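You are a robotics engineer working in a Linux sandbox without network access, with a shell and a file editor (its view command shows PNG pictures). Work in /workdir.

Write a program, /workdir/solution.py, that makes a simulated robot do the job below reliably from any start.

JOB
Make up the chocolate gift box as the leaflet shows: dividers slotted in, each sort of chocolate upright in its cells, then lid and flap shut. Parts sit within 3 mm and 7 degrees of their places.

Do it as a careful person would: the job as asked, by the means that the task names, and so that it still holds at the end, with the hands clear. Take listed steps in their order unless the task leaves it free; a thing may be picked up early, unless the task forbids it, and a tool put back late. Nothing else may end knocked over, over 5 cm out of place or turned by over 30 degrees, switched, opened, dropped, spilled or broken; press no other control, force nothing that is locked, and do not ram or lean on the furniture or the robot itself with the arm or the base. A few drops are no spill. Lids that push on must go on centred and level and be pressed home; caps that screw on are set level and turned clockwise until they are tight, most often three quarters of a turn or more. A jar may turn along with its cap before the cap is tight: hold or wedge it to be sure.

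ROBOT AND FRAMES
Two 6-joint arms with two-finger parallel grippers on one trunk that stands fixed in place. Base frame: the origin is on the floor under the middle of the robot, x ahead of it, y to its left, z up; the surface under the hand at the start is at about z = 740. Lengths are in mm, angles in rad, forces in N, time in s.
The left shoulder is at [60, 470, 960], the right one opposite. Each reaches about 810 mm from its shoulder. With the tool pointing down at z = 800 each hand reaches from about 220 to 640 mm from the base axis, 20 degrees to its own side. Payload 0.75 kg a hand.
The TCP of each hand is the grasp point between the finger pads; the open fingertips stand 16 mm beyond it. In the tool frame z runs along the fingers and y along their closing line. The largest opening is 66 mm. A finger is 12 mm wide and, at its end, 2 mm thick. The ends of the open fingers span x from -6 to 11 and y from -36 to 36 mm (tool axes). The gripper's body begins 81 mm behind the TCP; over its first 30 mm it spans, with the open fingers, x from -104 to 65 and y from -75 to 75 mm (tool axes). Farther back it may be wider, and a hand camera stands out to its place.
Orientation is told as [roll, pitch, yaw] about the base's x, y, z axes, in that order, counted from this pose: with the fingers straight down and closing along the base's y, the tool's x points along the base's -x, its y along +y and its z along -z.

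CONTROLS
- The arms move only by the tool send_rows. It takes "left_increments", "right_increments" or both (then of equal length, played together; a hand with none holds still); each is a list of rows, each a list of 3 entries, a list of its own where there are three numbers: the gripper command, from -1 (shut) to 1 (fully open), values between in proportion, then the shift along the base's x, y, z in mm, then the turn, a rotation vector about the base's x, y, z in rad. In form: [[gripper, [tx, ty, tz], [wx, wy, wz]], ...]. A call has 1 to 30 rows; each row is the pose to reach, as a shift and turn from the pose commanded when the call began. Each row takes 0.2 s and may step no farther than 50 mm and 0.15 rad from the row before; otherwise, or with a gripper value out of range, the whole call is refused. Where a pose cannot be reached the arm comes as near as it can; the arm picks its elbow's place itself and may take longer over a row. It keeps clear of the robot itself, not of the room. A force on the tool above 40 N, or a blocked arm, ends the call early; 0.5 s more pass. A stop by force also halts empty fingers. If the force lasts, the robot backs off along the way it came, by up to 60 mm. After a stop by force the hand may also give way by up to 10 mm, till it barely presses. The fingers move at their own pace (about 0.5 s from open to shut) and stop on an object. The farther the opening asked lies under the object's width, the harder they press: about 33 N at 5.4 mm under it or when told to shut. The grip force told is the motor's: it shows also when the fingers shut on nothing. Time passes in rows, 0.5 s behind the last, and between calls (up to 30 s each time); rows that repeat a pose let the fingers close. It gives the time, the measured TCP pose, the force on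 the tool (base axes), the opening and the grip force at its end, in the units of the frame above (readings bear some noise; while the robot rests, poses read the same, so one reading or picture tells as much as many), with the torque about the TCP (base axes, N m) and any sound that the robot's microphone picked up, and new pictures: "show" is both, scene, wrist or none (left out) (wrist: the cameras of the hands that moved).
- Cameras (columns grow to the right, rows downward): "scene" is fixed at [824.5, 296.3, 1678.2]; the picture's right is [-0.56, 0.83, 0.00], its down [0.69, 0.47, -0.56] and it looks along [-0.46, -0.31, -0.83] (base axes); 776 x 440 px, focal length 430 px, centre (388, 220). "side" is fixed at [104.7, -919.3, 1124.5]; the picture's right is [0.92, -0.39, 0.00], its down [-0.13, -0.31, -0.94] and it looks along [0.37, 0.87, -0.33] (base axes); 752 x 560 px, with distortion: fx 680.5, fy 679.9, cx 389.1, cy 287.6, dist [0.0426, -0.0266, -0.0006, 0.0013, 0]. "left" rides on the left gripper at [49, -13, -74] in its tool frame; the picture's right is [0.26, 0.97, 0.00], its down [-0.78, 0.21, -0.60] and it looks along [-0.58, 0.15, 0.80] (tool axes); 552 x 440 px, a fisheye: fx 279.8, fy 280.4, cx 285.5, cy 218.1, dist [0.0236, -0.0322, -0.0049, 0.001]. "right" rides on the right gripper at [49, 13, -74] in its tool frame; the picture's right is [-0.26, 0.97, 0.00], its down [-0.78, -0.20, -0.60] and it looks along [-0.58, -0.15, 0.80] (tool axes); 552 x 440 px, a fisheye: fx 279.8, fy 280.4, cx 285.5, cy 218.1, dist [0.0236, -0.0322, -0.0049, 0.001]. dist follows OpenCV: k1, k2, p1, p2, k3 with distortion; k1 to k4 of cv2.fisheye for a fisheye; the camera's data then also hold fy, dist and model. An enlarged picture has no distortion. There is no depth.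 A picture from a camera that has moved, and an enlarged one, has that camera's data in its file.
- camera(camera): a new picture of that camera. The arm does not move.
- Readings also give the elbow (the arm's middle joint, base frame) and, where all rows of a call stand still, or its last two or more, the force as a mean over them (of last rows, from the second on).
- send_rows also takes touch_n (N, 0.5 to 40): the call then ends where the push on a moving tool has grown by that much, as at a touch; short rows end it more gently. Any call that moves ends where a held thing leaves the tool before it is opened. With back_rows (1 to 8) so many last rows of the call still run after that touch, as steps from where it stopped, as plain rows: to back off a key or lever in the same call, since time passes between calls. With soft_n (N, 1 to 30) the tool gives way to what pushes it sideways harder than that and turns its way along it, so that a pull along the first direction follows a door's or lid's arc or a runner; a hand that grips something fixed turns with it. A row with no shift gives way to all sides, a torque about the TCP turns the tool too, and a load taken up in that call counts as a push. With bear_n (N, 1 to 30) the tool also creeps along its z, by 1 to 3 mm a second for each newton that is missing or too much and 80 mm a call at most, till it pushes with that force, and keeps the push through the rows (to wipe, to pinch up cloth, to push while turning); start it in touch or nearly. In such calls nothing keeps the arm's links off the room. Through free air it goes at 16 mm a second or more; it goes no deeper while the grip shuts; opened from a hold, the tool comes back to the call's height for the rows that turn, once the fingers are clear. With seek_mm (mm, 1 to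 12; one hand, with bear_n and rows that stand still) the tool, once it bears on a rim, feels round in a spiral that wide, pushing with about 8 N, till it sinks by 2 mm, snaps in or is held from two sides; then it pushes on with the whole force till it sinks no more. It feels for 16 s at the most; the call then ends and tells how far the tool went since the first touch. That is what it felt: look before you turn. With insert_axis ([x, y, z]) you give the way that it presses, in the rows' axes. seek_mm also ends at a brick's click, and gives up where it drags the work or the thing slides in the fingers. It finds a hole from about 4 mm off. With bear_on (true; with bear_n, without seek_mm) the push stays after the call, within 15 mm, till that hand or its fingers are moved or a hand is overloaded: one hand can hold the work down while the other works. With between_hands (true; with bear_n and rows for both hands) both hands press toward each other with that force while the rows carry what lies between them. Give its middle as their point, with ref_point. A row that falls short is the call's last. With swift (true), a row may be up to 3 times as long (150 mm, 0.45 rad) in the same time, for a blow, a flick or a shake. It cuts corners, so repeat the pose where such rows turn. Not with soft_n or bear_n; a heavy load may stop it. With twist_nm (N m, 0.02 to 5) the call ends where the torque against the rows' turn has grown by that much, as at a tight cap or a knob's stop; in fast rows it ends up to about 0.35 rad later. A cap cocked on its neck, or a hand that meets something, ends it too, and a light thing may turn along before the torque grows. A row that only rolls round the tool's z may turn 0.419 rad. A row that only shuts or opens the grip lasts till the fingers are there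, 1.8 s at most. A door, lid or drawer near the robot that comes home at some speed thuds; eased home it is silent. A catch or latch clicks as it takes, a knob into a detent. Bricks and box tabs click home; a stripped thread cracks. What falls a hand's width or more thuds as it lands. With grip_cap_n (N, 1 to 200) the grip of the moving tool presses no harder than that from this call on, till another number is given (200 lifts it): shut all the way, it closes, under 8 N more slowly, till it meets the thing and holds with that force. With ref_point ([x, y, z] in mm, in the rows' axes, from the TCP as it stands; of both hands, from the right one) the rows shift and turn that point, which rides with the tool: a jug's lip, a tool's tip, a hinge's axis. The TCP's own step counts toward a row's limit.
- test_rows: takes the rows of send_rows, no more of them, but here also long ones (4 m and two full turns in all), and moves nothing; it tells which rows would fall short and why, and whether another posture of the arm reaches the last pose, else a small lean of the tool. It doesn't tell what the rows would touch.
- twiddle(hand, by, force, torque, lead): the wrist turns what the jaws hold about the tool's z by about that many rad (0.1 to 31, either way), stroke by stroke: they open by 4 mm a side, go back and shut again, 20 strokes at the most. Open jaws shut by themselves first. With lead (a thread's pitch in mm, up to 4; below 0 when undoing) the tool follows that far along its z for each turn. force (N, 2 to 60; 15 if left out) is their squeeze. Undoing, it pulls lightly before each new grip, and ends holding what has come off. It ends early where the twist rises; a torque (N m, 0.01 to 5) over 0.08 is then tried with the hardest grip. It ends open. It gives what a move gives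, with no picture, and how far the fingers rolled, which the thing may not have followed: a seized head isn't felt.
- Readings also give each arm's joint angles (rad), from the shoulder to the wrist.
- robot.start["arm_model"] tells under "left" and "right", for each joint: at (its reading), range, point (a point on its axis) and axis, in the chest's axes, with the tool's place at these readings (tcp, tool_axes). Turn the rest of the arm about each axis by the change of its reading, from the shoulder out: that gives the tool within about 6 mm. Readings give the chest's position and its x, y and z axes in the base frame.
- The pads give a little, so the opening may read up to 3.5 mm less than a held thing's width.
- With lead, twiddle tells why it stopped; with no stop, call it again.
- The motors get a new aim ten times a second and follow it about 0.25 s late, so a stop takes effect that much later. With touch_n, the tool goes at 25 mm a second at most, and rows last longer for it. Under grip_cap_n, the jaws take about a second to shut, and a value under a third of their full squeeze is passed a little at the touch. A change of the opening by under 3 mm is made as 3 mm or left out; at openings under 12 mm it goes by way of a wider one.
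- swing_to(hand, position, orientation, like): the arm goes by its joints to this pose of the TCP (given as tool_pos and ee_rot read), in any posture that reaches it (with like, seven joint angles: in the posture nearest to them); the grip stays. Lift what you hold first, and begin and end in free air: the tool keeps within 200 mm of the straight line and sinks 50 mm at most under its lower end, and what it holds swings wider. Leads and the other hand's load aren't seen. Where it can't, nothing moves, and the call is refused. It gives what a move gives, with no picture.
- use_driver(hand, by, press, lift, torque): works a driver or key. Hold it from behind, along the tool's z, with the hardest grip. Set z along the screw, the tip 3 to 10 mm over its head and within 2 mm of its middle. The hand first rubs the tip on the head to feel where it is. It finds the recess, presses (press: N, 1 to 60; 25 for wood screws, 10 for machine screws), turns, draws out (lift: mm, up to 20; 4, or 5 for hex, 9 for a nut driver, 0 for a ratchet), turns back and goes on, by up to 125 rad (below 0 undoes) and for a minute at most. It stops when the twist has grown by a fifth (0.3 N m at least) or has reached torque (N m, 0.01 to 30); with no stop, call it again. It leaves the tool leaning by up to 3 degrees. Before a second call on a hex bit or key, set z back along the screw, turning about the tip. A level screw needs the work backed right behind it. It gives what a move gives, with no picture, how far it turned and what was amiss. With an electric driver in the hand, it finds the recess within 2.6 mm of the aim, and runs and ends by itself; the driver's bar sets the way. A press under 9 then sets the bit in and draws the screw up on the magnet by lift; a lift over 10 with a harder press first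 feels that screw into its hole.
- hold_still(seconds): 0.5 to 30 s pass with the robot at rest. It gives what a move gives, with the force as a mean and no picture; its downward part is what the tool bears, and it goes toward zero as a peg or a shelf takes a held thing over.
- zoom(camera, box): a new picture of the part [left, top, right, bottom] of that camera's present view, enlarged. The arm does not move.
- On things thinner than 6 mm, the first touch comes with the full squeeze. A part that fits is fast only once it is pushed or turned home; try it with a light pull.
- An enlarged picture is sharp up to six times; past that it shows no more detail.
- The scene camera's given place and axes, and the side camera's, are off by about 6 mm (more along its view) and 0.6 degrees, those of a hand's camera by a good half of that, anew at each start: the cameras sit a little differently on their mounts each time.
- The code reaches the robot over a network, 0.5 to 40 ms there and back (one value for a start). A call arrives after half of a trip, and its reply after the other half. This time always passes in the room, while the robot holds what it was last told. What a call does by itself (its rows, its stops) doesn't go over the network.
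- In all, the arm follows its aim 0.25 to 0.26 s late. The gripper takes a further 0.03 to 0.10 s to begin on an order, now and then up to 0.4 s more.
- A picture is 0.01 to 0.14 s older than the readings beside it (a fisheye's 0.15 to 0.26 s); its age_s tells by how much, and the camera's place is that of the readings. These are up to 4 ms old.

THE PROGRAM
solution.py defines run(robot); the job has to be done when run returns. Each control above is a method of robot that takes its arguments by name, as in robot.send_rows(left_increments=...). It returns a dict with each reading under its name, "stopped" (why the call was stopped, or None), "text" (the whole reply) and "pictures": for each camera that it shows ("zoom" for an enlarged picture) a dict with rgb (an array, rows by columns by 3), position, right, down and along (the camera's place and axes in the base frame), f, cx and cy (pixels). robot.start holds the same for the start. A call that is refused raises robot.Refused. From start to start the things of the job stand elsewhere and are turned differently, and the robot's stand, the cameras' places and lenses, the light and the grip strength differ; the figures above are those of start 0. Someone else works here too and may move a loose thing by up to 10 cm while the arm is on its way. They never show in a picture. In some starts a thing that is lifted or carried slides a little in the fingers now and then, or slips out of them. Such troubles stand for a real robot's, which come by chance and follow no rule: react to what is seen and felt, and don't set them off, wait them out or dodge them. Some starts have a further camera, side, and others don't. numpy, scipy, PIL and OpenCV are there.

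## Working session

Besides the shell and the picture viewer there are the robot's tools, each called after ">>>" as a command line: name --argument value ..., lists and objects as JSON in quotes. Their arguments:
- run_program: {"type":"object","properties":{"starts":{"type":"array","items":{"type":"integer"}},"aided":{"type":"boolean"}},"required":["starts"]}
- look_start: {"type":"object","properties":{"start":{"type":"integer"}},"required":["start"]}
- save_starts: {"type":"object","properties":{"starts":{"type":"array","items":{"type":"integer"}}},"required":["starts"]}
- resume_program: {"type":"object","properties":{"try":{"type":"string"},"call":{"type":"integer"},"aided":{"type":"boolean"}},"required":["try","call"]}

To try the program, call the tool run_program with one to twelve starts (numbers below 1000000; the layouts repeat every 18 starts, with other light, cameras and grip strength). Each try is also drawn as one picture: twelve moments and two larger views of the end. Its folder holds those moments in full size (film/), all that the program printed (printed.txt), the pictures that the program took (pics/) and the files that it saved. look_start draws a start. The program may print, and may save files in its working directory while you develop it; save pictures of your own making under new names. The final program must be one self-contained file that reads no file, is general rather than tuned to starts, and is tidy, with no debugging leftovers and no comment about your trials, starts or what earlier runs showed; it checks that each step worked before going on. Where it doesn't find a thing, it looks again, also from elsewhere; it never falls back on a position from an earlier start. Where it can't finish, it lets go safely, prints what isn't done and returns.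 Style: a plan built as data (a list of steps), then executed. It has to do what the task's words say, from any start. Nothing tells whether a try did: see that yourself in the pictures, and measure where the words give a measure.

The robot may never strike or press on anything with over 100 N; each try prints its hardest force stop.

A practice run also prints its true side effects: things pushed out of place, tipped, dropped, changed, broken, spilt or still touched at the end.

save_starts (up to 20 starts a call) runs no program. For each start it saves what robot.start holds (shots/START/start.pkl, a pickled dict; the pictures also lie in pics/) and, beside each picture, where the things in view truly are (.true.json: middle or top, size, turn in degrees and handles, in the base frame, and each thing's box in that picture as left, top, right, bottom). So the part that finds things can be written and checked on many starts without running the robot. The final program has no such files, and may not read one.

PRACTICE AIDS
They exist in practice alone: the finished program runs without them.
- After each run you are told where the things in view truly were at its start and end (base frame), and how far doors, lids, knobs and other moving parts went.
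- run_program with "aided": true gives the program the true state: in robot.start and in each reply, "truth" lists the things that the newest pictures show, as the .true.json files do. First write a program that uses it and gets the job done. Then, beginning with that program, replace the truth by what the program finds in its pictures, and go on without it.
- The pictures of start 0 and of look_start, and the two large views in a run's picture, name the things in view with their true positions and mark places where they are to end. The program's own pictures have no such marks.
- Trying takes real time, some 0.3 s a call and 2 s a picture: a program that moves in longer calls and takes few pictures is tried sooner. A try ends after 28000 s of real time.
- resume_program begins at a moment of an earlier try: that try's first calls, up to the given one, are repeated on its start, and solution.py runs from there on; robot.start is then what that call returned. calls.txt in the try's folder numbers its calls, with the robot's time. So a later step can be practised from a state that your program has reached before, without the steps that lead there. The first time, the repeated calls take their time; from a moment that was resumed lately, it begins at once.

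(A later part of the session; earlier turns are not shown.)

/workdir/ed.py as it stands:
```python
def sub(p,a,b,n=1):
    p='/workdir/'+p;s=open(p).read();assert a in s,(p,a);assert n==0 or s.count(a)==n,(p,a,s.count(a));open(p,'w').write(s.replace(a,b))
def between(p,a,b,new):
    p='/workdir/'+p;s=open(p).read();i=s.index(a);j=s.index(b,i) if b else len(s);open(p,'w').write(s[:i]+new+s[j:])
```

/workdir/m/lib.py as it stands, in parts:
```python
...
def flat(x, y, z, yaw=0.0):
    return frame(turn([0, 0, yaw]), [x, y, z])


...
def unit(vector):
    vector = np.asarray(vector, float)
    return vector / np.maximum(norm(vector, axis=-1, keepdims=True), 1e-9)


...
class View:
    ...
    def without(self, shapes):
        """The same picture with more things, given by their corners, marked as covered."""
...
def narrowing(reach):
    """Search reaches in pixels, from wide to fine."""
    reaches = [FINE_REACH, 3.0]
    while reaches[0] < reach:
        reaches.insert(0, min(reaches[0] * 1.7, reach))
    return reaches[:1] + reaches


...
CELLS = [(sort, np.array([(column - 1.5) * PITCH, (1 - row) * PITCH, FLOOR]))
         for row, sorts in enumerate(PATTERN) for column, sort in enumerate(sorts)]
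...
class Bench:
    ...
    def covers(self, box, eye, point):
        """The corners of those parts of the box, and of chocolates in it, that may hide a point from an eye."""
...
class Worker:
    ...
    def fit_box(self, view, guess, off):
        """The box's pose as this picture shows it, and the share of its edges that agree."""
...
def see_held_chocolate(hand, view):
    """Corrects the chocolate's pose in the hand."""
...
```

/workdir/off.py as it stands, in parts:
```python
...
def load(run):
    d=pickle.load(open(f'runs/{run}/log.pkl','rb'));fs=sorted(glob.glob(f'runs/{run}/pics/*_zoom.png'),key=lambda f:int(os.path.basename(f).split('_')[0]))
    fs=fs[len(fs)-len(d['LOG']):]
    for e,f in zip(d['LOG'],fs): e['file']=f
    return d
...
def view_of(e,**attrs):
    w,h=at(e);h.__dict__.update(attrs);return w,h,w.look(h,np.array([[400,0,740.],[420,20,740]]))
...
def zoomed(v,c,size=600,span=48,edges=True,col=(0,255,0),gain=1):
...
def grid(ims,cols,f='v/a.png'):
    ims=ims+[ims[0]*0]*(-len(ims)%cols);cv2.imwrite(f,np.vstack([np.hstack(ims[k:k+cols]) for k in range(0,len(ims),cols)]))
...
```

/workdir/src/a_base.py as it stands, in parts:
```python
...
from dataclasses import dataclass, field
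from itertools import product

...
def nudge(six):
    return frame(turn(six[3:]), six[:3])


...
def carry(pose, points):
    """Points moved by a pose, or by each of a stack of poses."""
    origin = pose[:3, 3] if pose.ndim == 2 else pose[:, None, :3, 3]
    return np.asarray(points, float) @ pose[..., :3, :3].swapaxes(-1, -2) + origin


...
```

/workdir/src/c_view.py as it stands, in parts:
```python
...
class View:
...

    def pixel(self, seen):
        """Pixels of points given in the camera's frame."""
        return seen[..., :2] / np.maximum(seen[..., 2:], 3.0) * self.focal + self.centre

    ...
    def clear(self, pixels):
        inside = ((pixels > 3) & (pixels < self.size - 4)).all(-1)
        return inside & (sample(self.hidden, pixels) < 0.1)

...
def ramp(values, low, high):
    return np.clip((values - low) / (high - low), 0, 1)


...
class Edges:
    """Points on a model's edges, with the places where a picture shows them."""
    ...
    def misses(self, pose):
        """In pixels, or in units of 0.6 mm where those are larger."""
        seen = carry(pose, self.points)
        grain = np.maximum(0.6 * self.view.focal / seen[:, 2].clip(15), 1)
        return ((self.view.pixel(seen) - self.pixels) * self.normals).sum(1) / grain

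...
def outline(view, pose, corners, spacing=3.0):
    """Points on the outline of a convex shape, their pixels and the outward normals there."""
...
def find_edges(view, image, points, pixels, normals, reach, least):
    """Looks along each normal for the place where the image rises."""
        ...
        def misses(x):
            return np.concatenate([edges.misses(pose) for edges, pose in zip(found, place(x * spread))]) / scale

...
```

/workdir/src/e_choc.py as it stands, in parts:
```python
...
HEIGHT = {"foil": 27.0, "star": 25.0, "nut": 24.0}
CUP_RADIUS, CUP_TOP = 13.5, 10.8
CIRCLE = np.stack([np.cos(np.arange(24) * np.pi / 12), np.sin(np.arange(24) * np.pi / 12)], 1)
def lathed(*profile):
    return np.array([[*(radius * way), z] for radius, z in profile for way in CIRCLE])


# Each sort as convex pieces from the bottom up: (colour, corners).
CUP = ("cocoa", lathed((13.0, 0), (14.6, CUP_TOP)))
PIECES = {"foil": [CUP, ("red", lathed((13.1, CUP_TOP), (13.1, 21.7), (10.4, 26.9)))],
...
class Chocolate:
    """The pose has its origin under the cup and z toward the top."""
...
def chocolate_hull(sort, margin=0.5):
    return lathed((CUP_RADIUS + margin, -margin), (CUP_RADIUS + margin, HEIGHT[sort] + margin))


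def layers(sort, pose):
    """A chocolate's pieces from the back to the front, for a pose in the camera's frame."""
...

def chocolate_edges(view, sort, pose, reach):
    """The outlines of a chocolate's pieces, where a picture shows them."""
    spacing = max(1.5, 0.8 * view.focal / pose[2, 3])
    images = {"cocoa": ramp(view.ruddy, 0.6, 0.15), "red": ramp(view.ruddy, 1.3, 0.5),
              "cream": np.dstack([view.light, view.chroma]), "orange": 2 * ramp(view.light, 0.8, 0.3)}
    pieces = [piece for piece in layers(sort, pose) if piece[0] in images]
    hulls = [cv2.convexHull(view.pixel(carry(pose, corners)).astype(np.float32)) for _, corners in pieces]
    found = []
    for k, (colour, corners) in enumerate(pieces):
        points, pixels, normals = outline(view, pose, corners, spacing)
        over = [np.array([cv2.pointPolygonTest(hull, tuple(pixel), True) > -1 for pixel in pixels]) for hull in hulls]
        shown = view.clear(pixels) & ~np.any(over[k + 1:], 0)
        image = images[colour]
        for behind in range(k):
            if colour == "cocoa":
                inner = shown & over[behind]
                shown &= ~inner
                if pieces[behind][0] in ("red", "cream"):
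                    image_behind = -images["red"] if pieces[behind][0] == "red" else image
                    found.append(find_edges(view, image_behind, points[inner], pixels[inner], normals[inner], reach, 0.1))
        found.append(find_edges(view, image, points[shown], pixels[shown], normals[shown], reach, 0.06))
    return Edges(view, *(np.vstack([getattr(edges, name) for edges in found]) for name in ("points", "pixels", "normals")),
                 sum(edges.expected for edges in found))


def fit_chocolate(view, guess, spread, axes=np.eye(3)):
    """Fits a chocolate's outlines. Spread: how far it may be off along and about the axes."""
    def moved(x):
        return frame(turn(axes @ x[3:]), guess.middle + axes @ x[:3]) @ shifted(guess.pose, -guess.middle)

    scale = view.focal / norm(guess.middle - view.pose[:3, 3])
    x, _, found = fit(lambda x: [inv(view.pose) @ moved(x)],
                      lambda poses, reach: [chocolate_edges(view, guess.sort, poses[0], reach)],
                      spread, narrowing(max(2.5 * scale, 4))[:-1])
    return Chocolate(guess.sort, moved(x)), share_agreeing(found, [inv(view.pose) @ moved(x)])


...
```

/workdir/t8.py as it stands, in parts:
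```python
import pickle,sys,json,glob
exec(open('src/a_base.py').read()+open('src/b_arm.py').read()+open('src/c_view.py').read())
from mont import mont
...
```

View /workdir/v/a.png

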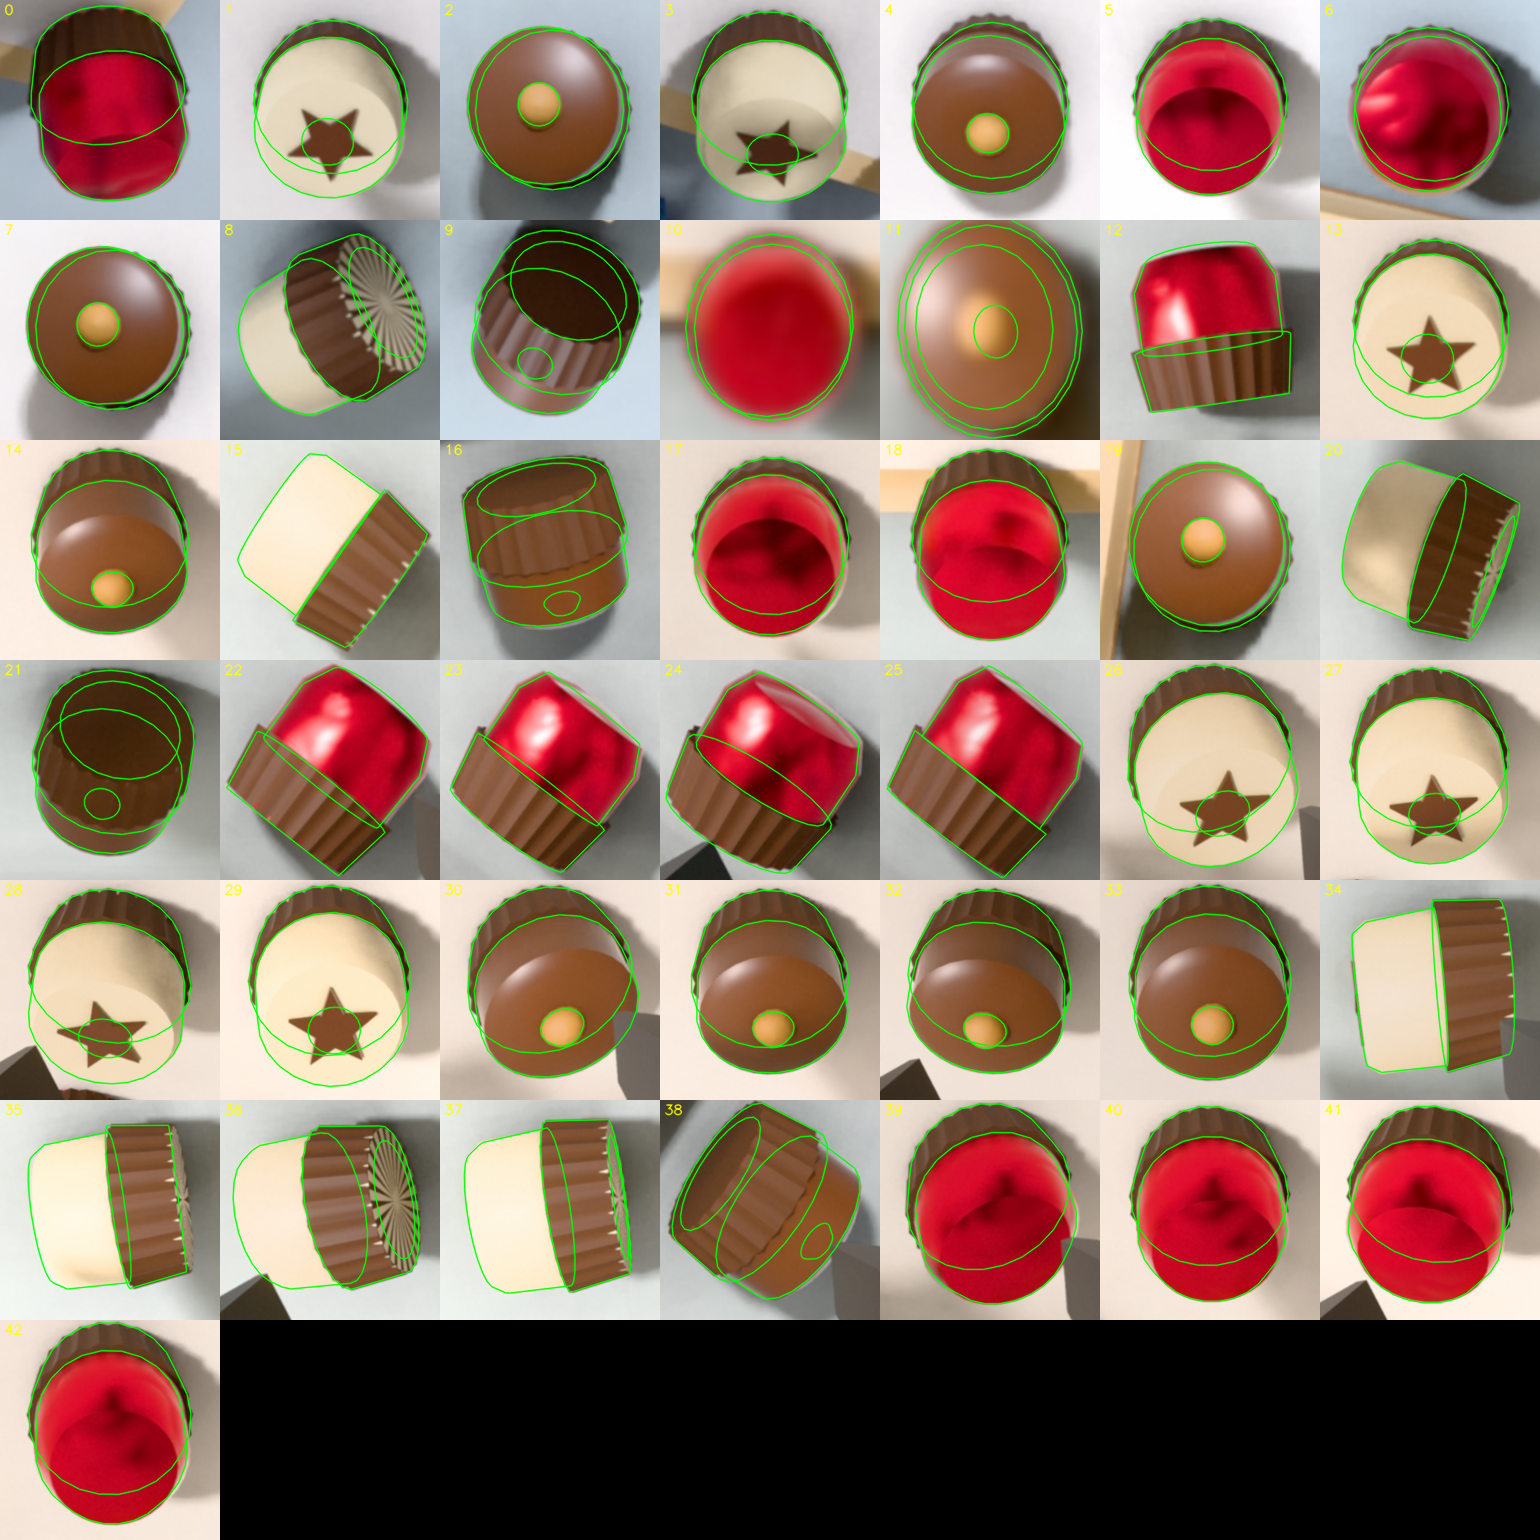

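```bash
cd /workdir && python3 - <<'E'
from ed import *
between('src/e_choc.py','def chocolate_edges','def fit_chocolate','''def chocolate_edges(view, sort, pose, reach, above=-1.0):
    """The outlines of a chocolate's pieces, where a picture shows them; from far off they are told by their colours."""
    spacing = max(1.5, 0.8 * view.focal / pose[2, 3])
    pieces = [piece for piece in layers(sort, pose) if piece[0] in view.outlines]
    hulls = [cv2.convexHull(view.pixel(carry(pose, corners)).astype(np.float32)) for _, corners in pieces]
    found = []
    for k, (colour, corners) in enumerate(pieces):
        points, pixels, normals = outline(view, pose, corners, spacing)
        over = [np.array([cv2.pointPolygonTest(hull, tuple(pixel), True) > -1 for pixel in pixels]) for hull in hulls]
        shown = view.clear(pixels) & ~np.any(over[k + 1:], 0) & (points[:, 2] > above)
        kinds = [(view.outlines[colour], shown)]
        if colour == "cocoa" and k:
            inner = shown & np.any(over[:k], 0)
            kinds = [(view.outlines[colour], shown & ~inner)] + [(view.colour, inner)] * (sort != "nut")
        found += [find_edges(view, view.colour if reach <= 1.3 * spacing + 2 else image,
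                             points[where], pixels[where], normals[where], reach, 0.06) for image, where in kinds]
    return Edges(view, *(np.vstack([getattr(edges, name) for edges in found]) for name in ("points", "pixels", "normals")),
                 sum(edges.expected for edges in found))


''')
sub('src/c_view.py','''    def pixel(self, seen):''','''    @cached_property
    def outlines(self):
        """For each colour of a chocolate, an image that rises or changes at its outline."""
        return {"cocoa": ramp(self.ruddy, 0.6, 0.15), "red": ramp(self.ruddy, 1.3, 0.5),
                "cream": np.dstack([self.light, self.chroma]), "orange": 2 * ramp(self.light, 0.8, 0.3)}

    def pixel(self, seen):''')
sub('src/a_base.py','from itertools','from functools import cached_property\nfrom itertools')
E
cat > t26.py <<'E'
exec(open('off.py').read())
np.set_printoptions(precision=2)
TH=dict(r0=13,r1=14.6,z1=10.8,fa=13.3,fb=13.5,fzb=21.7,ft=11,sa=13.5,sb=13.1,szb=22.5,st=11.6,szt=25,na=13.5,nb=13.5,nzb=19.5,nc=9.2,nzc=22,nzd=23,o=3.6,oz=23,ozt=25.6)
names=list(TH);th=np.array(list(TH.values()),float);th0=th.copy()
def build(th):
    t=type('T',(),dict(zip(names,th)));C=("cocoa",lathed((t.r0,0),(t.r1,t.z1)))
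    return {"foil":[C,("red",lathed((t.fa,t.z1),(t.fb,t.fzb),(t.ft,27)))],"star":[C,("cream",lathed((t.sa,t.z1),(t.sb,t.szb),(t.st,t.szt))),("star",lathed((4.5,25.5)))],
     "nut":[C,("cocoa",lathed((t.na,t.z1),(t.nb,t.nzb),(t.nc,t.nzc),(4,t.nzd))),("orange",lathed((t.o,t.oz),(.75*t.o,t.oz+.62*(t.ozt-t.oz)),(1,t.ozt)))]}
V=[];D={}
for k,(run,n,tint,sort,pose) in enumerate(pickle.load(open('m/chv.pkl','rb'))):
    if k in(10,11): continue
    if run not in D: D[run]=load(run)
    w,h,v=view_of(D[run]['LOG'][n],tint=tint);V.append([v,sort,inv(v.pose)@pose])
for run,ns in(('028_start3',[1]),('029_start3',[1,3,7,11])):
    L=load(run)['LOG']
    for n in ns:
        w,h,v=view_of(L[n]);see_held_chocolate(h,v);V.append([v,h.held.sort,inv(v.pose)@h.pose@h.hold])
def remap(pts,sort,A,B):
    # move model points from profile A to profile B
    out=pts.copy();r=norm(pts[:,:2],axis=1);best=np.full(len(pts),1e9)
    for (_,a),(_,b) in zip(A[sort],B[sort]):
        a=a[::24][:,[0,2]];b=b[::24][:,[0,2]]
        for i in range(len(a)):
          for j in range(i,len(a)):
            d=a[j]-a[i];s=np.clip(((np.c_[r,pts[:,2]]-a[i])@d)/max(d@d,1e-9),0,1);q=a[i]+s[:,None]*d;e=norm(q-np.c_[r,pts[:,2]],axis=1)+.01*(j-i);m=e<best;best[m]=e[m]
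            dq=(b[i]-a[i])+s[:,None]*((b[j]-a[j])-(b[i]-a[i]));out[m]=np.c_[pts[:,:2]*(1+dq[:,:1]/r[:,None]),pts[:,2]+dq[:,1]][m]
    return out
for it in range(12):
    PIECES=build(th);CUP_TOP=th[2];pert=[build(th+1e-3*e) for e in np.eye(len(th))];A=np.eye(len(th))*3.;g=.5*(th-th0);tot=[];upd=[]
    for rec in V:
        v,sort,P=rec;e=chocolate_edges(v,sort,P,3.5);r=e.misses(P)
        cols=[(e.misses(P@nudge(1e-4*d))-r)/1e-4 for d in np.eye(6)[:5]]+[(Edges(v,remap(e.points,sort,PIECES,q),e.pixels,e.normals,0).misses(P)-r)/1e-3 for q in pert]
        J=np.array(cols).T;wt=1/(1+(r/.3)**2);H=J.T@(J*wt[:,None])+np.diag([0,0,0,100,100]+[0]*len(th));b=J.T@(r*wt);K=np.linalg.solve(H[:5,:5],np.c_[H[:5,5:],b[:5]])
        A+=H[5:,5:]-H[5:,:5]@K[:,:-1];g+=b[5:]-H[5:,:5]@K[:,-1];tot.append(np.median(abs(r)));upd.append(K)
    d=-np.linalg.solve(A,g);th=th+d
    for rec,K in zip(V,upd): rec[2]=rec[2]@nudge(np.r_[-K[:,-1]-K[:,:-1]@d,0])
    if it%4==3: print(dict(zip(names,th.round(2).tolist())),np.mean(tot).round(3))
print(np.array(tot));PIECES=build(th)
grid([zoomed(V[k][0],Chocolate(V[k][1],V[k][0].pose@V[k][2]),380,40,gain=1.3) for k in (21,22,32,13,14,36,29,4,41,43,44,45)],4)
E
python3 t26.py
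```

```text
{'r0': 13.61, 'r1': 15.23, 'z1': 11.01, 'fa': 13.91, 'fb': 14.01, 'fzb': 21.32, 'ft': 10.87, 'sa': 13.91, 'sb': 13.79, 'szb': 23.24, 'st': 12.12, 'szt': 25.47, 'na': 13.34, 'nb': 13.89, 'nzb': 21.72, 'nc': 9.46, 'nzc': 22.26, 'nzd': 23.03, 'o': 3.98, 'oz': 23.85, 'ozt': 27.11} 0.123
{'r0': 13.8, 'r1': 15.41, 'z1': 11.17, 'fa': 14.09, 'fb': 14.12, 'fzb': 21.41, 'ft': 11.06, 'sa': 14.07, 'sb': 13.98, 'szb': 23.53, 'st': 12.27, 'szt': 25.81, 'na': 13.35, 'nb': 14.05, 'nzb': 22.33, 'nc': 9.7, 'nzc': 22.29, 'nzd': 23.01, 'o': 4.07, 'oz': 24.18, 'ozt': 27.73} 0.116
{'r0': 13.91, 'r1': 15.52, 'z1': 11.25, 'fa': 14.19, 'fb': 14.21, 'fzb': 21.49, 'ft': 11.22, 'sa': 14.17, 'sb': 14.08, 'szb': 23.71, 'st': 12.38, 'szt': 25.99, 'na': 13.45, 'nb': 14.17, 'nzb': 22.55, 'nc': 9.85, 'nzc': 22.32, 'nzd': 23.01, 'o': 4.11, 'oz': 24.32, 'ozt': 27.96} 0.115
[0.12 0.13 0.11 0.11 0.31 0.12 0.25 0.09 0.11 0.12 0.11 0.14 0.11 0.15 0.1  0.13 0.11 0.24 0.07 0.12 0.17 0.1  0.12 0.21 0.08 0.07 0.07 0.07 0.09 0.08 0.08 0.09 0.11
 0.19 0.08 0.07 0.09 0.11 0.11 0.1  0.1  0.07 0.07 0.08 0.07 0.08]
```

View /workdir/v/a.png

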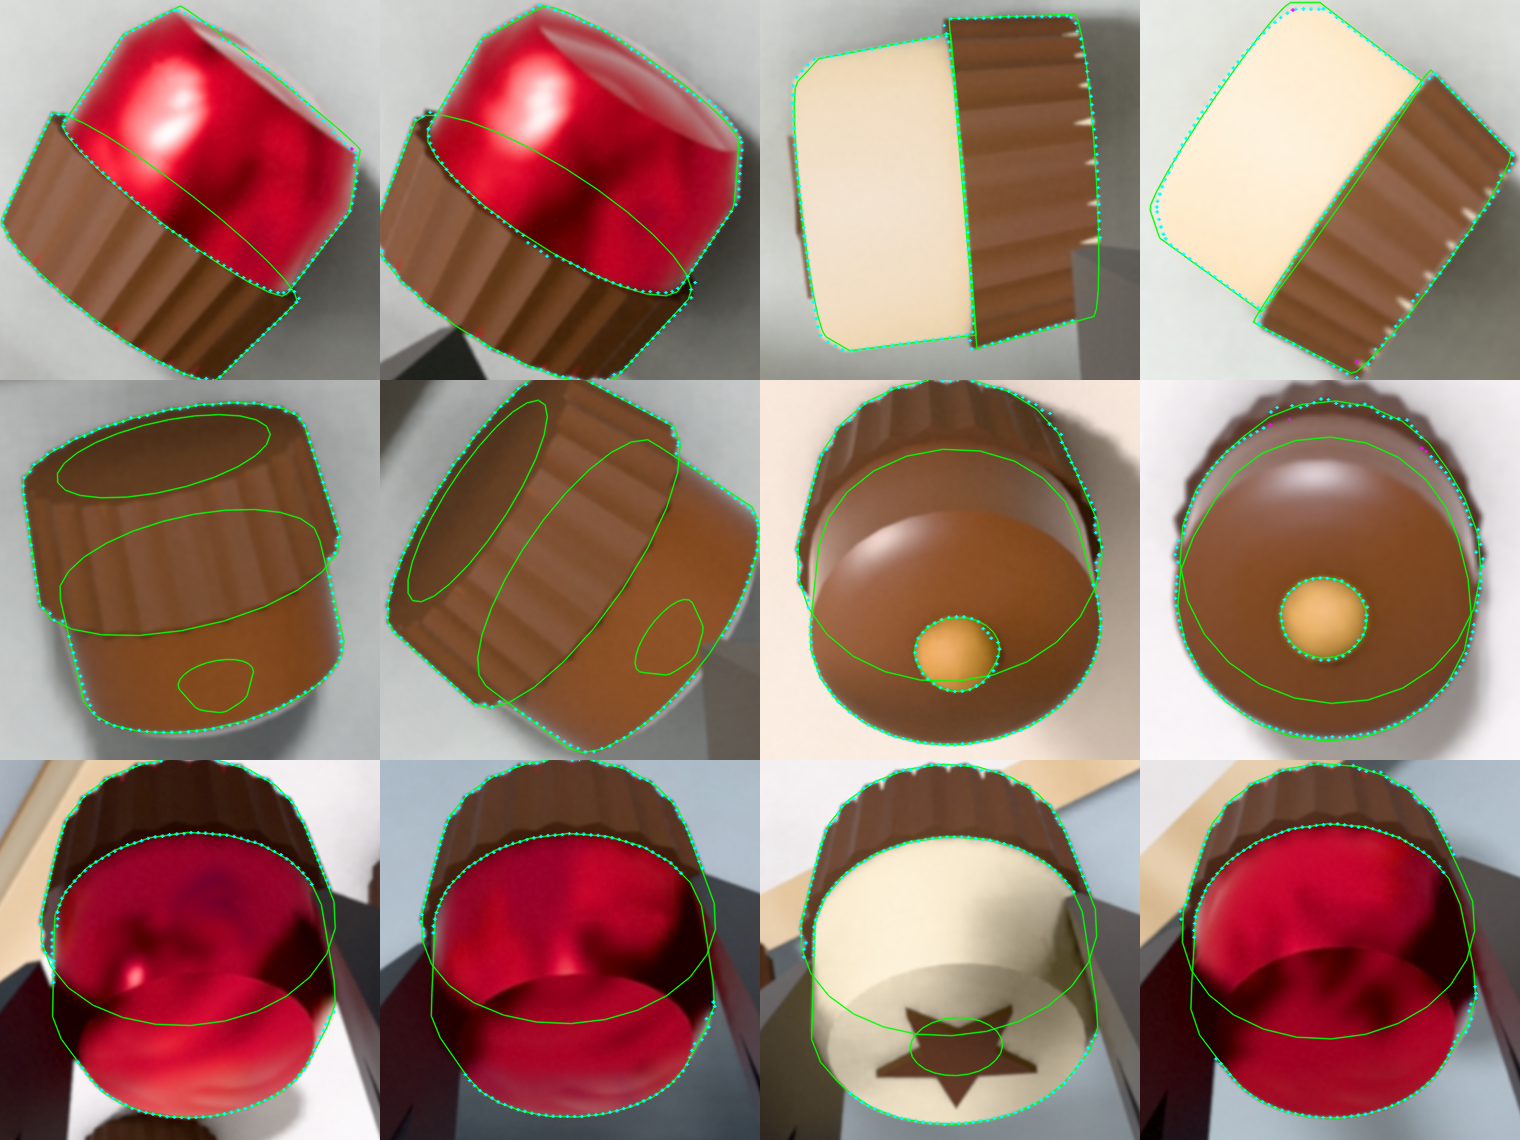

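```bash
cd /workdir && python3 - <<'E'
from ed import *
between('src/e_choc.py','CUP = ("cocoa"','SOLE =','''CUP = ("cocoa", lathed((13.25, 0), (14.8, CUP_TOP)))
PIECES = {"foil": [CUP, ("red", lathed((RADIUS, CUP_TOP), (RADIUS, 20.5), (10.7, 25.7), (1, 26.9)))],
          "star": [CUP, ("cream", lathed((RADIUS, CUP_TOP), (RADIUS, 22.6), (11.8, 24.8))),
                   ("star", lathed((4.5, 25.5)))],
          "nut": [CUP, ("cocoa", lathed((RADIUS, CUP_TOP), (RADIUS, 21.4), (3, 23.5))),
                  ("orange", lathed((3.9, 23), (2.9, 25.4), (1, 26.6)))]}
''')
sub('src/e_choc.py','CUP_RADIUS, CUP_TOP = 13.5, 10.8','CUP_RADIUS, CUP_TOP = 13.5, 10.7')
sub('src/e_choc.py','def fit_chocolate(view, guess, spread, axes=np.eye(3)):','def fit_chocolate(view, guess, spread, axes=np.eye(3), above=-1.0):')
sub('src/e_choc.py','poses[0], reach)],\n                      spread, narrowing(max(2.5 * scale, 4))[:-1])','poses[0], reach, above)],\n                      spread, narrowing(max(2.5 * scale, 4)))')
E
sed -i 's/CUP_RADIUS/RADIUS/g' src/*.py mock.py
cat > t23.py <<'E'
exec(open('off.py').read())
ims=[]
for run,n,cell in [('028_start3',n,0) for n in(3,4,5)]+[('029_start3',5,0),('029_start3',8,0),('029_start3',9,0),('029_start3',12,0),('029_start3',9,1)]:
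    L=load(run)['LOG'];w,h,v=view_of(L[n]);sort,place=CELLS[cell];w.bench.packed.pop(cell,0)
    box,share=w.fit_box(v.without([carry(w.bench.box@flat(*place),chocolate_hull('foil',4))]),w.bench.box,5)
    g=Chocolate(sort,box@flat(*place));v3=v.without(w.bench.covers(box,v.pose[:3,3],g.middle))
    f,s=fit_chocolate(v3,g,[3,3,.1,.002,.002,.001],box[:3,:3],12);f2,s2=fit_chocolate(v3,f,[3,3,8,.002,.002,.001],box[:3,:3],12)
    print(run,n,(inv(box)@f.pose)[:3,3]-place,round(s,2),(inv(box)@f2.pose)[:3,3]-place,round(s2,2));ims.append(zoomed(v3,f,380,gain=1.5))
grid(ims,4)
for run,ns in(('028_start3',[1,2]),('029_start3',[1,3,4,7,8,11,12])):
    L=load(run)['LOG']
    for n in ns:
        w,h,v=view_of(L[n]);see_held_chocolate(h,v);print(n,carry(h.hold,[[0,0,0],[0,0,15]]).ravel(),TXT[-1][-22:])
E
python3 t23.py
```

```text
028_start3 3 [1.5 3.4 0. ] 0.89 [1.3 1.1 2.6] 0.96
028_start3 4 [2.  3.4 0. ] 1.0 [1.2 2.2 2.1] 1.0
028_start3 5 [2.2 2.8 0. ] 1.0 [1.1 3.4 2. ] 1.0
029_start3 5 [-1.  -2.3  0. ] 0.88 [-0.7 -4.4  2.8] 1.0
029_start3 8 [-1.  -2.3  0. ] 0.97 [-0.8 -3.   0.9] 1.0
029_start3 9 [-1.2 -1.8  0. ] 0.99 [-0.6 -3.   1.6] 0.93
029_start3 12 [-0.2 -2.   0. ] 0.94 [-0.8 -4.6  3.2] 1.0
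029_start3 9 [0.8 1.1 0. ] 1.0 [ 0.4 -0.1  1.5] 1.0
1 [ 3.4 -0.  34.2 -1.5 -0.1 20. ] 4.3] [-15. -19.] 1.0 1
2 [ 3.5 -0.  34.3 -1.5 -0.1 20.2] ] [-14.4 -19.4] 0.99 1
1 [ 3.8 -0.2 28.6 -0.9 -0.2 14.3] 4] [-15.  -18.5] 1.0 1
3 [ 4.4  0.1 28.5 -0.4 -0.  14.3] 4] [-15.  -18.6] 1.0 1
4 [ 4.3 -0.2 29.2 -0.5 -0.3 15. ] ] [-16.7 -18.6] 0.98 1
7 [ 4.3  0.  31.  -0.2  0.  16.6]  ] [-15.  -17.3] 1.0 1
8 [ 4.2 -0.1 31.1 -0.  -0.1 16.8] ] [-17.1 -16.3] 0.88 1
11 [ 0.9 -0.3 28.9 -1.8 -0.2 14.1] 5] [ -7.5 -10.3] 1.0 1
12 [ 0.6 -0.5 29.3 -1.9 -0.4 14.5] .4] [-7.5 -9.5] 0.95 1
```

View /workdir/v/a.png

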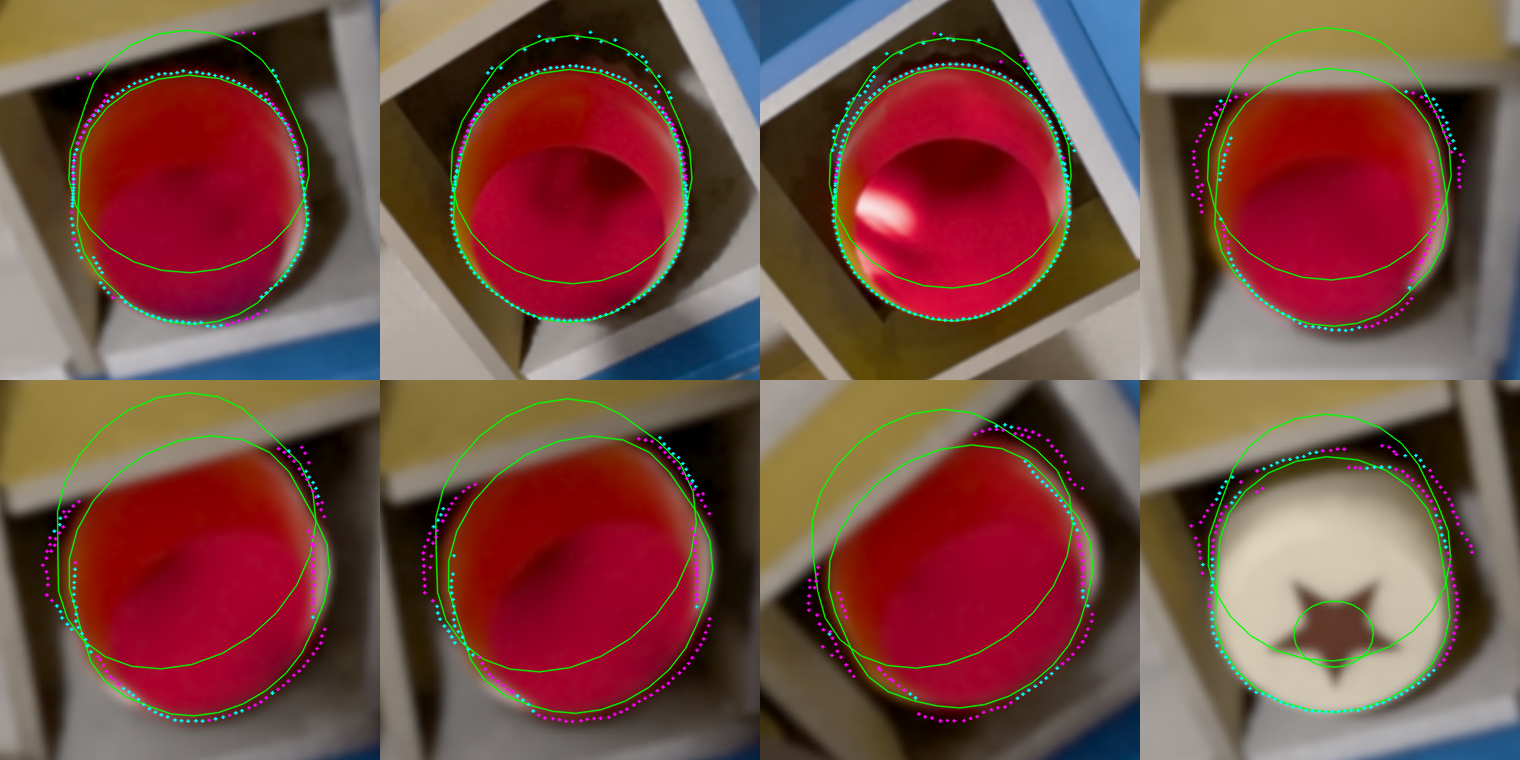

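```bash
cd /workdir && python3 - <<'E'
from ed import *
sub('src/e_choc.py','''    return Edges(view, *(np.vstack([getattr(edges, name) for edges in found]) for name in ("points", "pixels", "normals")),
                 sum(edges.expected for edges in found))
''','''    expected = sum(edges.expected for edges in found)
    if fine and inv(pose)[2, 3] > 50:
        points, pixels, normals = outline(view, pose, TOP_FACES[sort], spacing)
        inner = view.clear(pixels) & (inside_by(hulls[1], pixels) > reach + 1)
        found.append(find_edges(view, view.colour, points[inner], pixels[inner], normals[inner], reach, 0.035))
        expected += len(found[-1].points)
    return Edges(view, *(np.vstack([getattr(edges, name) for edges in found])
                         for name in ("points", "pixels", "normals")), expected)
''')
sub('src/e_choc.py','''        over = [np.array([cv2.pointPolygonTest(hull, tuple(pixel), True) > -1 for pixel in pixels]) for hull in hulls]
''','''        over = [inside_by(hull, pixels) > -1 for hull in hulls]
''')
sub('src/e_choc.py','''view.colour if reach <= 1.3 * spacing + 2 else image,
                             points[where], pixels[where], normals[where], reach, 0.06) for image, where in kinds]''','''view.colour if fine else image, points[where], pixels[where], normals[where], reach, 0.06)
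                  for image, where in kinds]''')
sub('src/e_choc.py','''    pieces = [piece for piece in layers(sort, pose) if piece[0] in view.outlines]
''','''    fine = reach <= 1.3 * spacing + 2
    pieces = [piece for piece in layers(sort, pose) if piece[0] in view.outlines]
''')
sub('src/e_choc.py','''def chocolate_edges(''','''def inside_by(hull, pixels):
    return np.array([cv2.pointPolygonTest(hull, tuple(pixel), True) for pixel in pixels])


def chocolate_edges(''')
sub('src/e_choc.py','SOLE = ','TOP_FACES = {"foil": lathed((10.7, 25.7)), "star": lathed((11.8, 24.8)), "nut": lathed((RADIUS, 21.4))}\nSOLE = ')
s=open('t26.py').read()
a=s.index('TH=dict');b=s.index('V=[];D')
s=s[:a]+'''TH=dict(r0=13.25,r1=14.8,z1=10.7,fzb=20.5,ft=10.7,fzt=25.7,sb=13.5,szb=22.6,st=11.8,szt=24.8,nzb=21.4,o=3.9,oz=23,ozt=26.6)
names=list(TH);th=np.array(list(TH.values()),float);th0=th.copy();R=13.5
def build(th):
    t=type('T',(),dict(zip(names,th)));C=("cocoa",lathed((t.r0,0),(t.r1,t.z1)))
    return {"foil":[C,("red",lathed((R,t.z1),(R,t.fzb),(t.ft,t.fzt),(1,26.9)))],"star":[C,("cream",lathed((R,t.z1),(t.sb,t.szb),(t.st,t.szt))),("star",lathed((4.5,25.5)))],
     "nut":[C,("cocoa",lathed((R,t.z1),(R,t.nzb),(3,23.5))),("orange",lathed((t.o,t.oz),(.75*t.o,t.oz+.66*(t.ozt-t.oz)),(1,t.ozt)))]}
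'''+s[b:]
s=s.replace("PIECES=build(th);CUP_TOP","PIECES=build(th);TOP_FACES={'foil':PIECES['foil'][1][1][48:72],'star':PIECES['star'][1][1][48:72],'nut':PIECES['nut'][1][1][24:48]};CUP_TOP")
s=s.replace("np.diag([0,0,0,100,100]","np.diag([0,0,0,30,30]")
s+='''
for v,sort,P in V:
    W_=v.pose@P
    if W_[2,2]>.8:
        eye=unit((v.pose[:3,3]-W_[:3,3])*[1,1,0]);print(sort,round(np.degrees(W_[:3,2]@eye),1),end='; ')
'''
open('t26.py','w').write(s)
E
python3 t26.py
```

```text
{'r0': 13.25, 'r1': 14.78, 'z1': 10.65, 'fzb': 19.68, 'ft': 11.05, 'fzt': 25.17, 'sb': 13.44, 'szb': 22.58, 'st': 11.96, 'szt': 24.65, 'nzb': 21.6, 'o': 3.87, 'oz': 23.73, 'ozt': 26.94} 0.109
{'r0': 13.26, 'r1': 14.77, 'z1': 10.65, 'fzb': 19.59, 'ft': 11.05, 'fzt': 25.14, 'sb': 13.45, 'szb': 22.58, 'st': 11.96, 'szt': 24.66, 'nzb': 21.71, 'o': 3.88, 'oz': 23.85, 'ozt': 27.1} 0.105
{'r0': 13.25, 'r1': 14.77, 'z1': 10.66, 'fzb': 19.58, 'ft': 11.05, 'fzt': 25.14, 'sb': 13.45, 'szb': 22.58, 'st': 11.96, 'szt': 24.66, 'nzb': 21.69, 'o': 3.88, 'oz': 23.84, 'ozt': 27.09} 0.103
[0.1  0.1  0.09 0.08 0.09 0.1  0.24 0.09 0.11 0.11 0.1  0.1  0.09 0.15 0.15 0.1  0.1  0.16 0.07 0.11 0.24 0.14 0.1  0.23 0.07 0.07 0.07 0.06 0.08 0.07 0.08 0.08 0.14
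 0.17 0.07 0.06 0.09 0.09 0.09 0.07 0.08 0.07 0.07 0.07 0.06 0.07]
foil -0.3; star -0.0; nut 0.9; star -0.1; nut 0.0; foil -0.9; foil -0.5; nut 0.9; star 0.0; nut -0.2; foil -0.5; foil 0.1; nut 2.1; star -0.2; star -0.3; star -0.3; star -0.3; nut -0.1; nut -0.6; nut -0.6; nut -0.3; foil -0.6; foil -0.8; foil -0.9; foil -0.5; foil 0.2; foil -0.1; foil -0.4; star -0.3; foil -0.4; 
```

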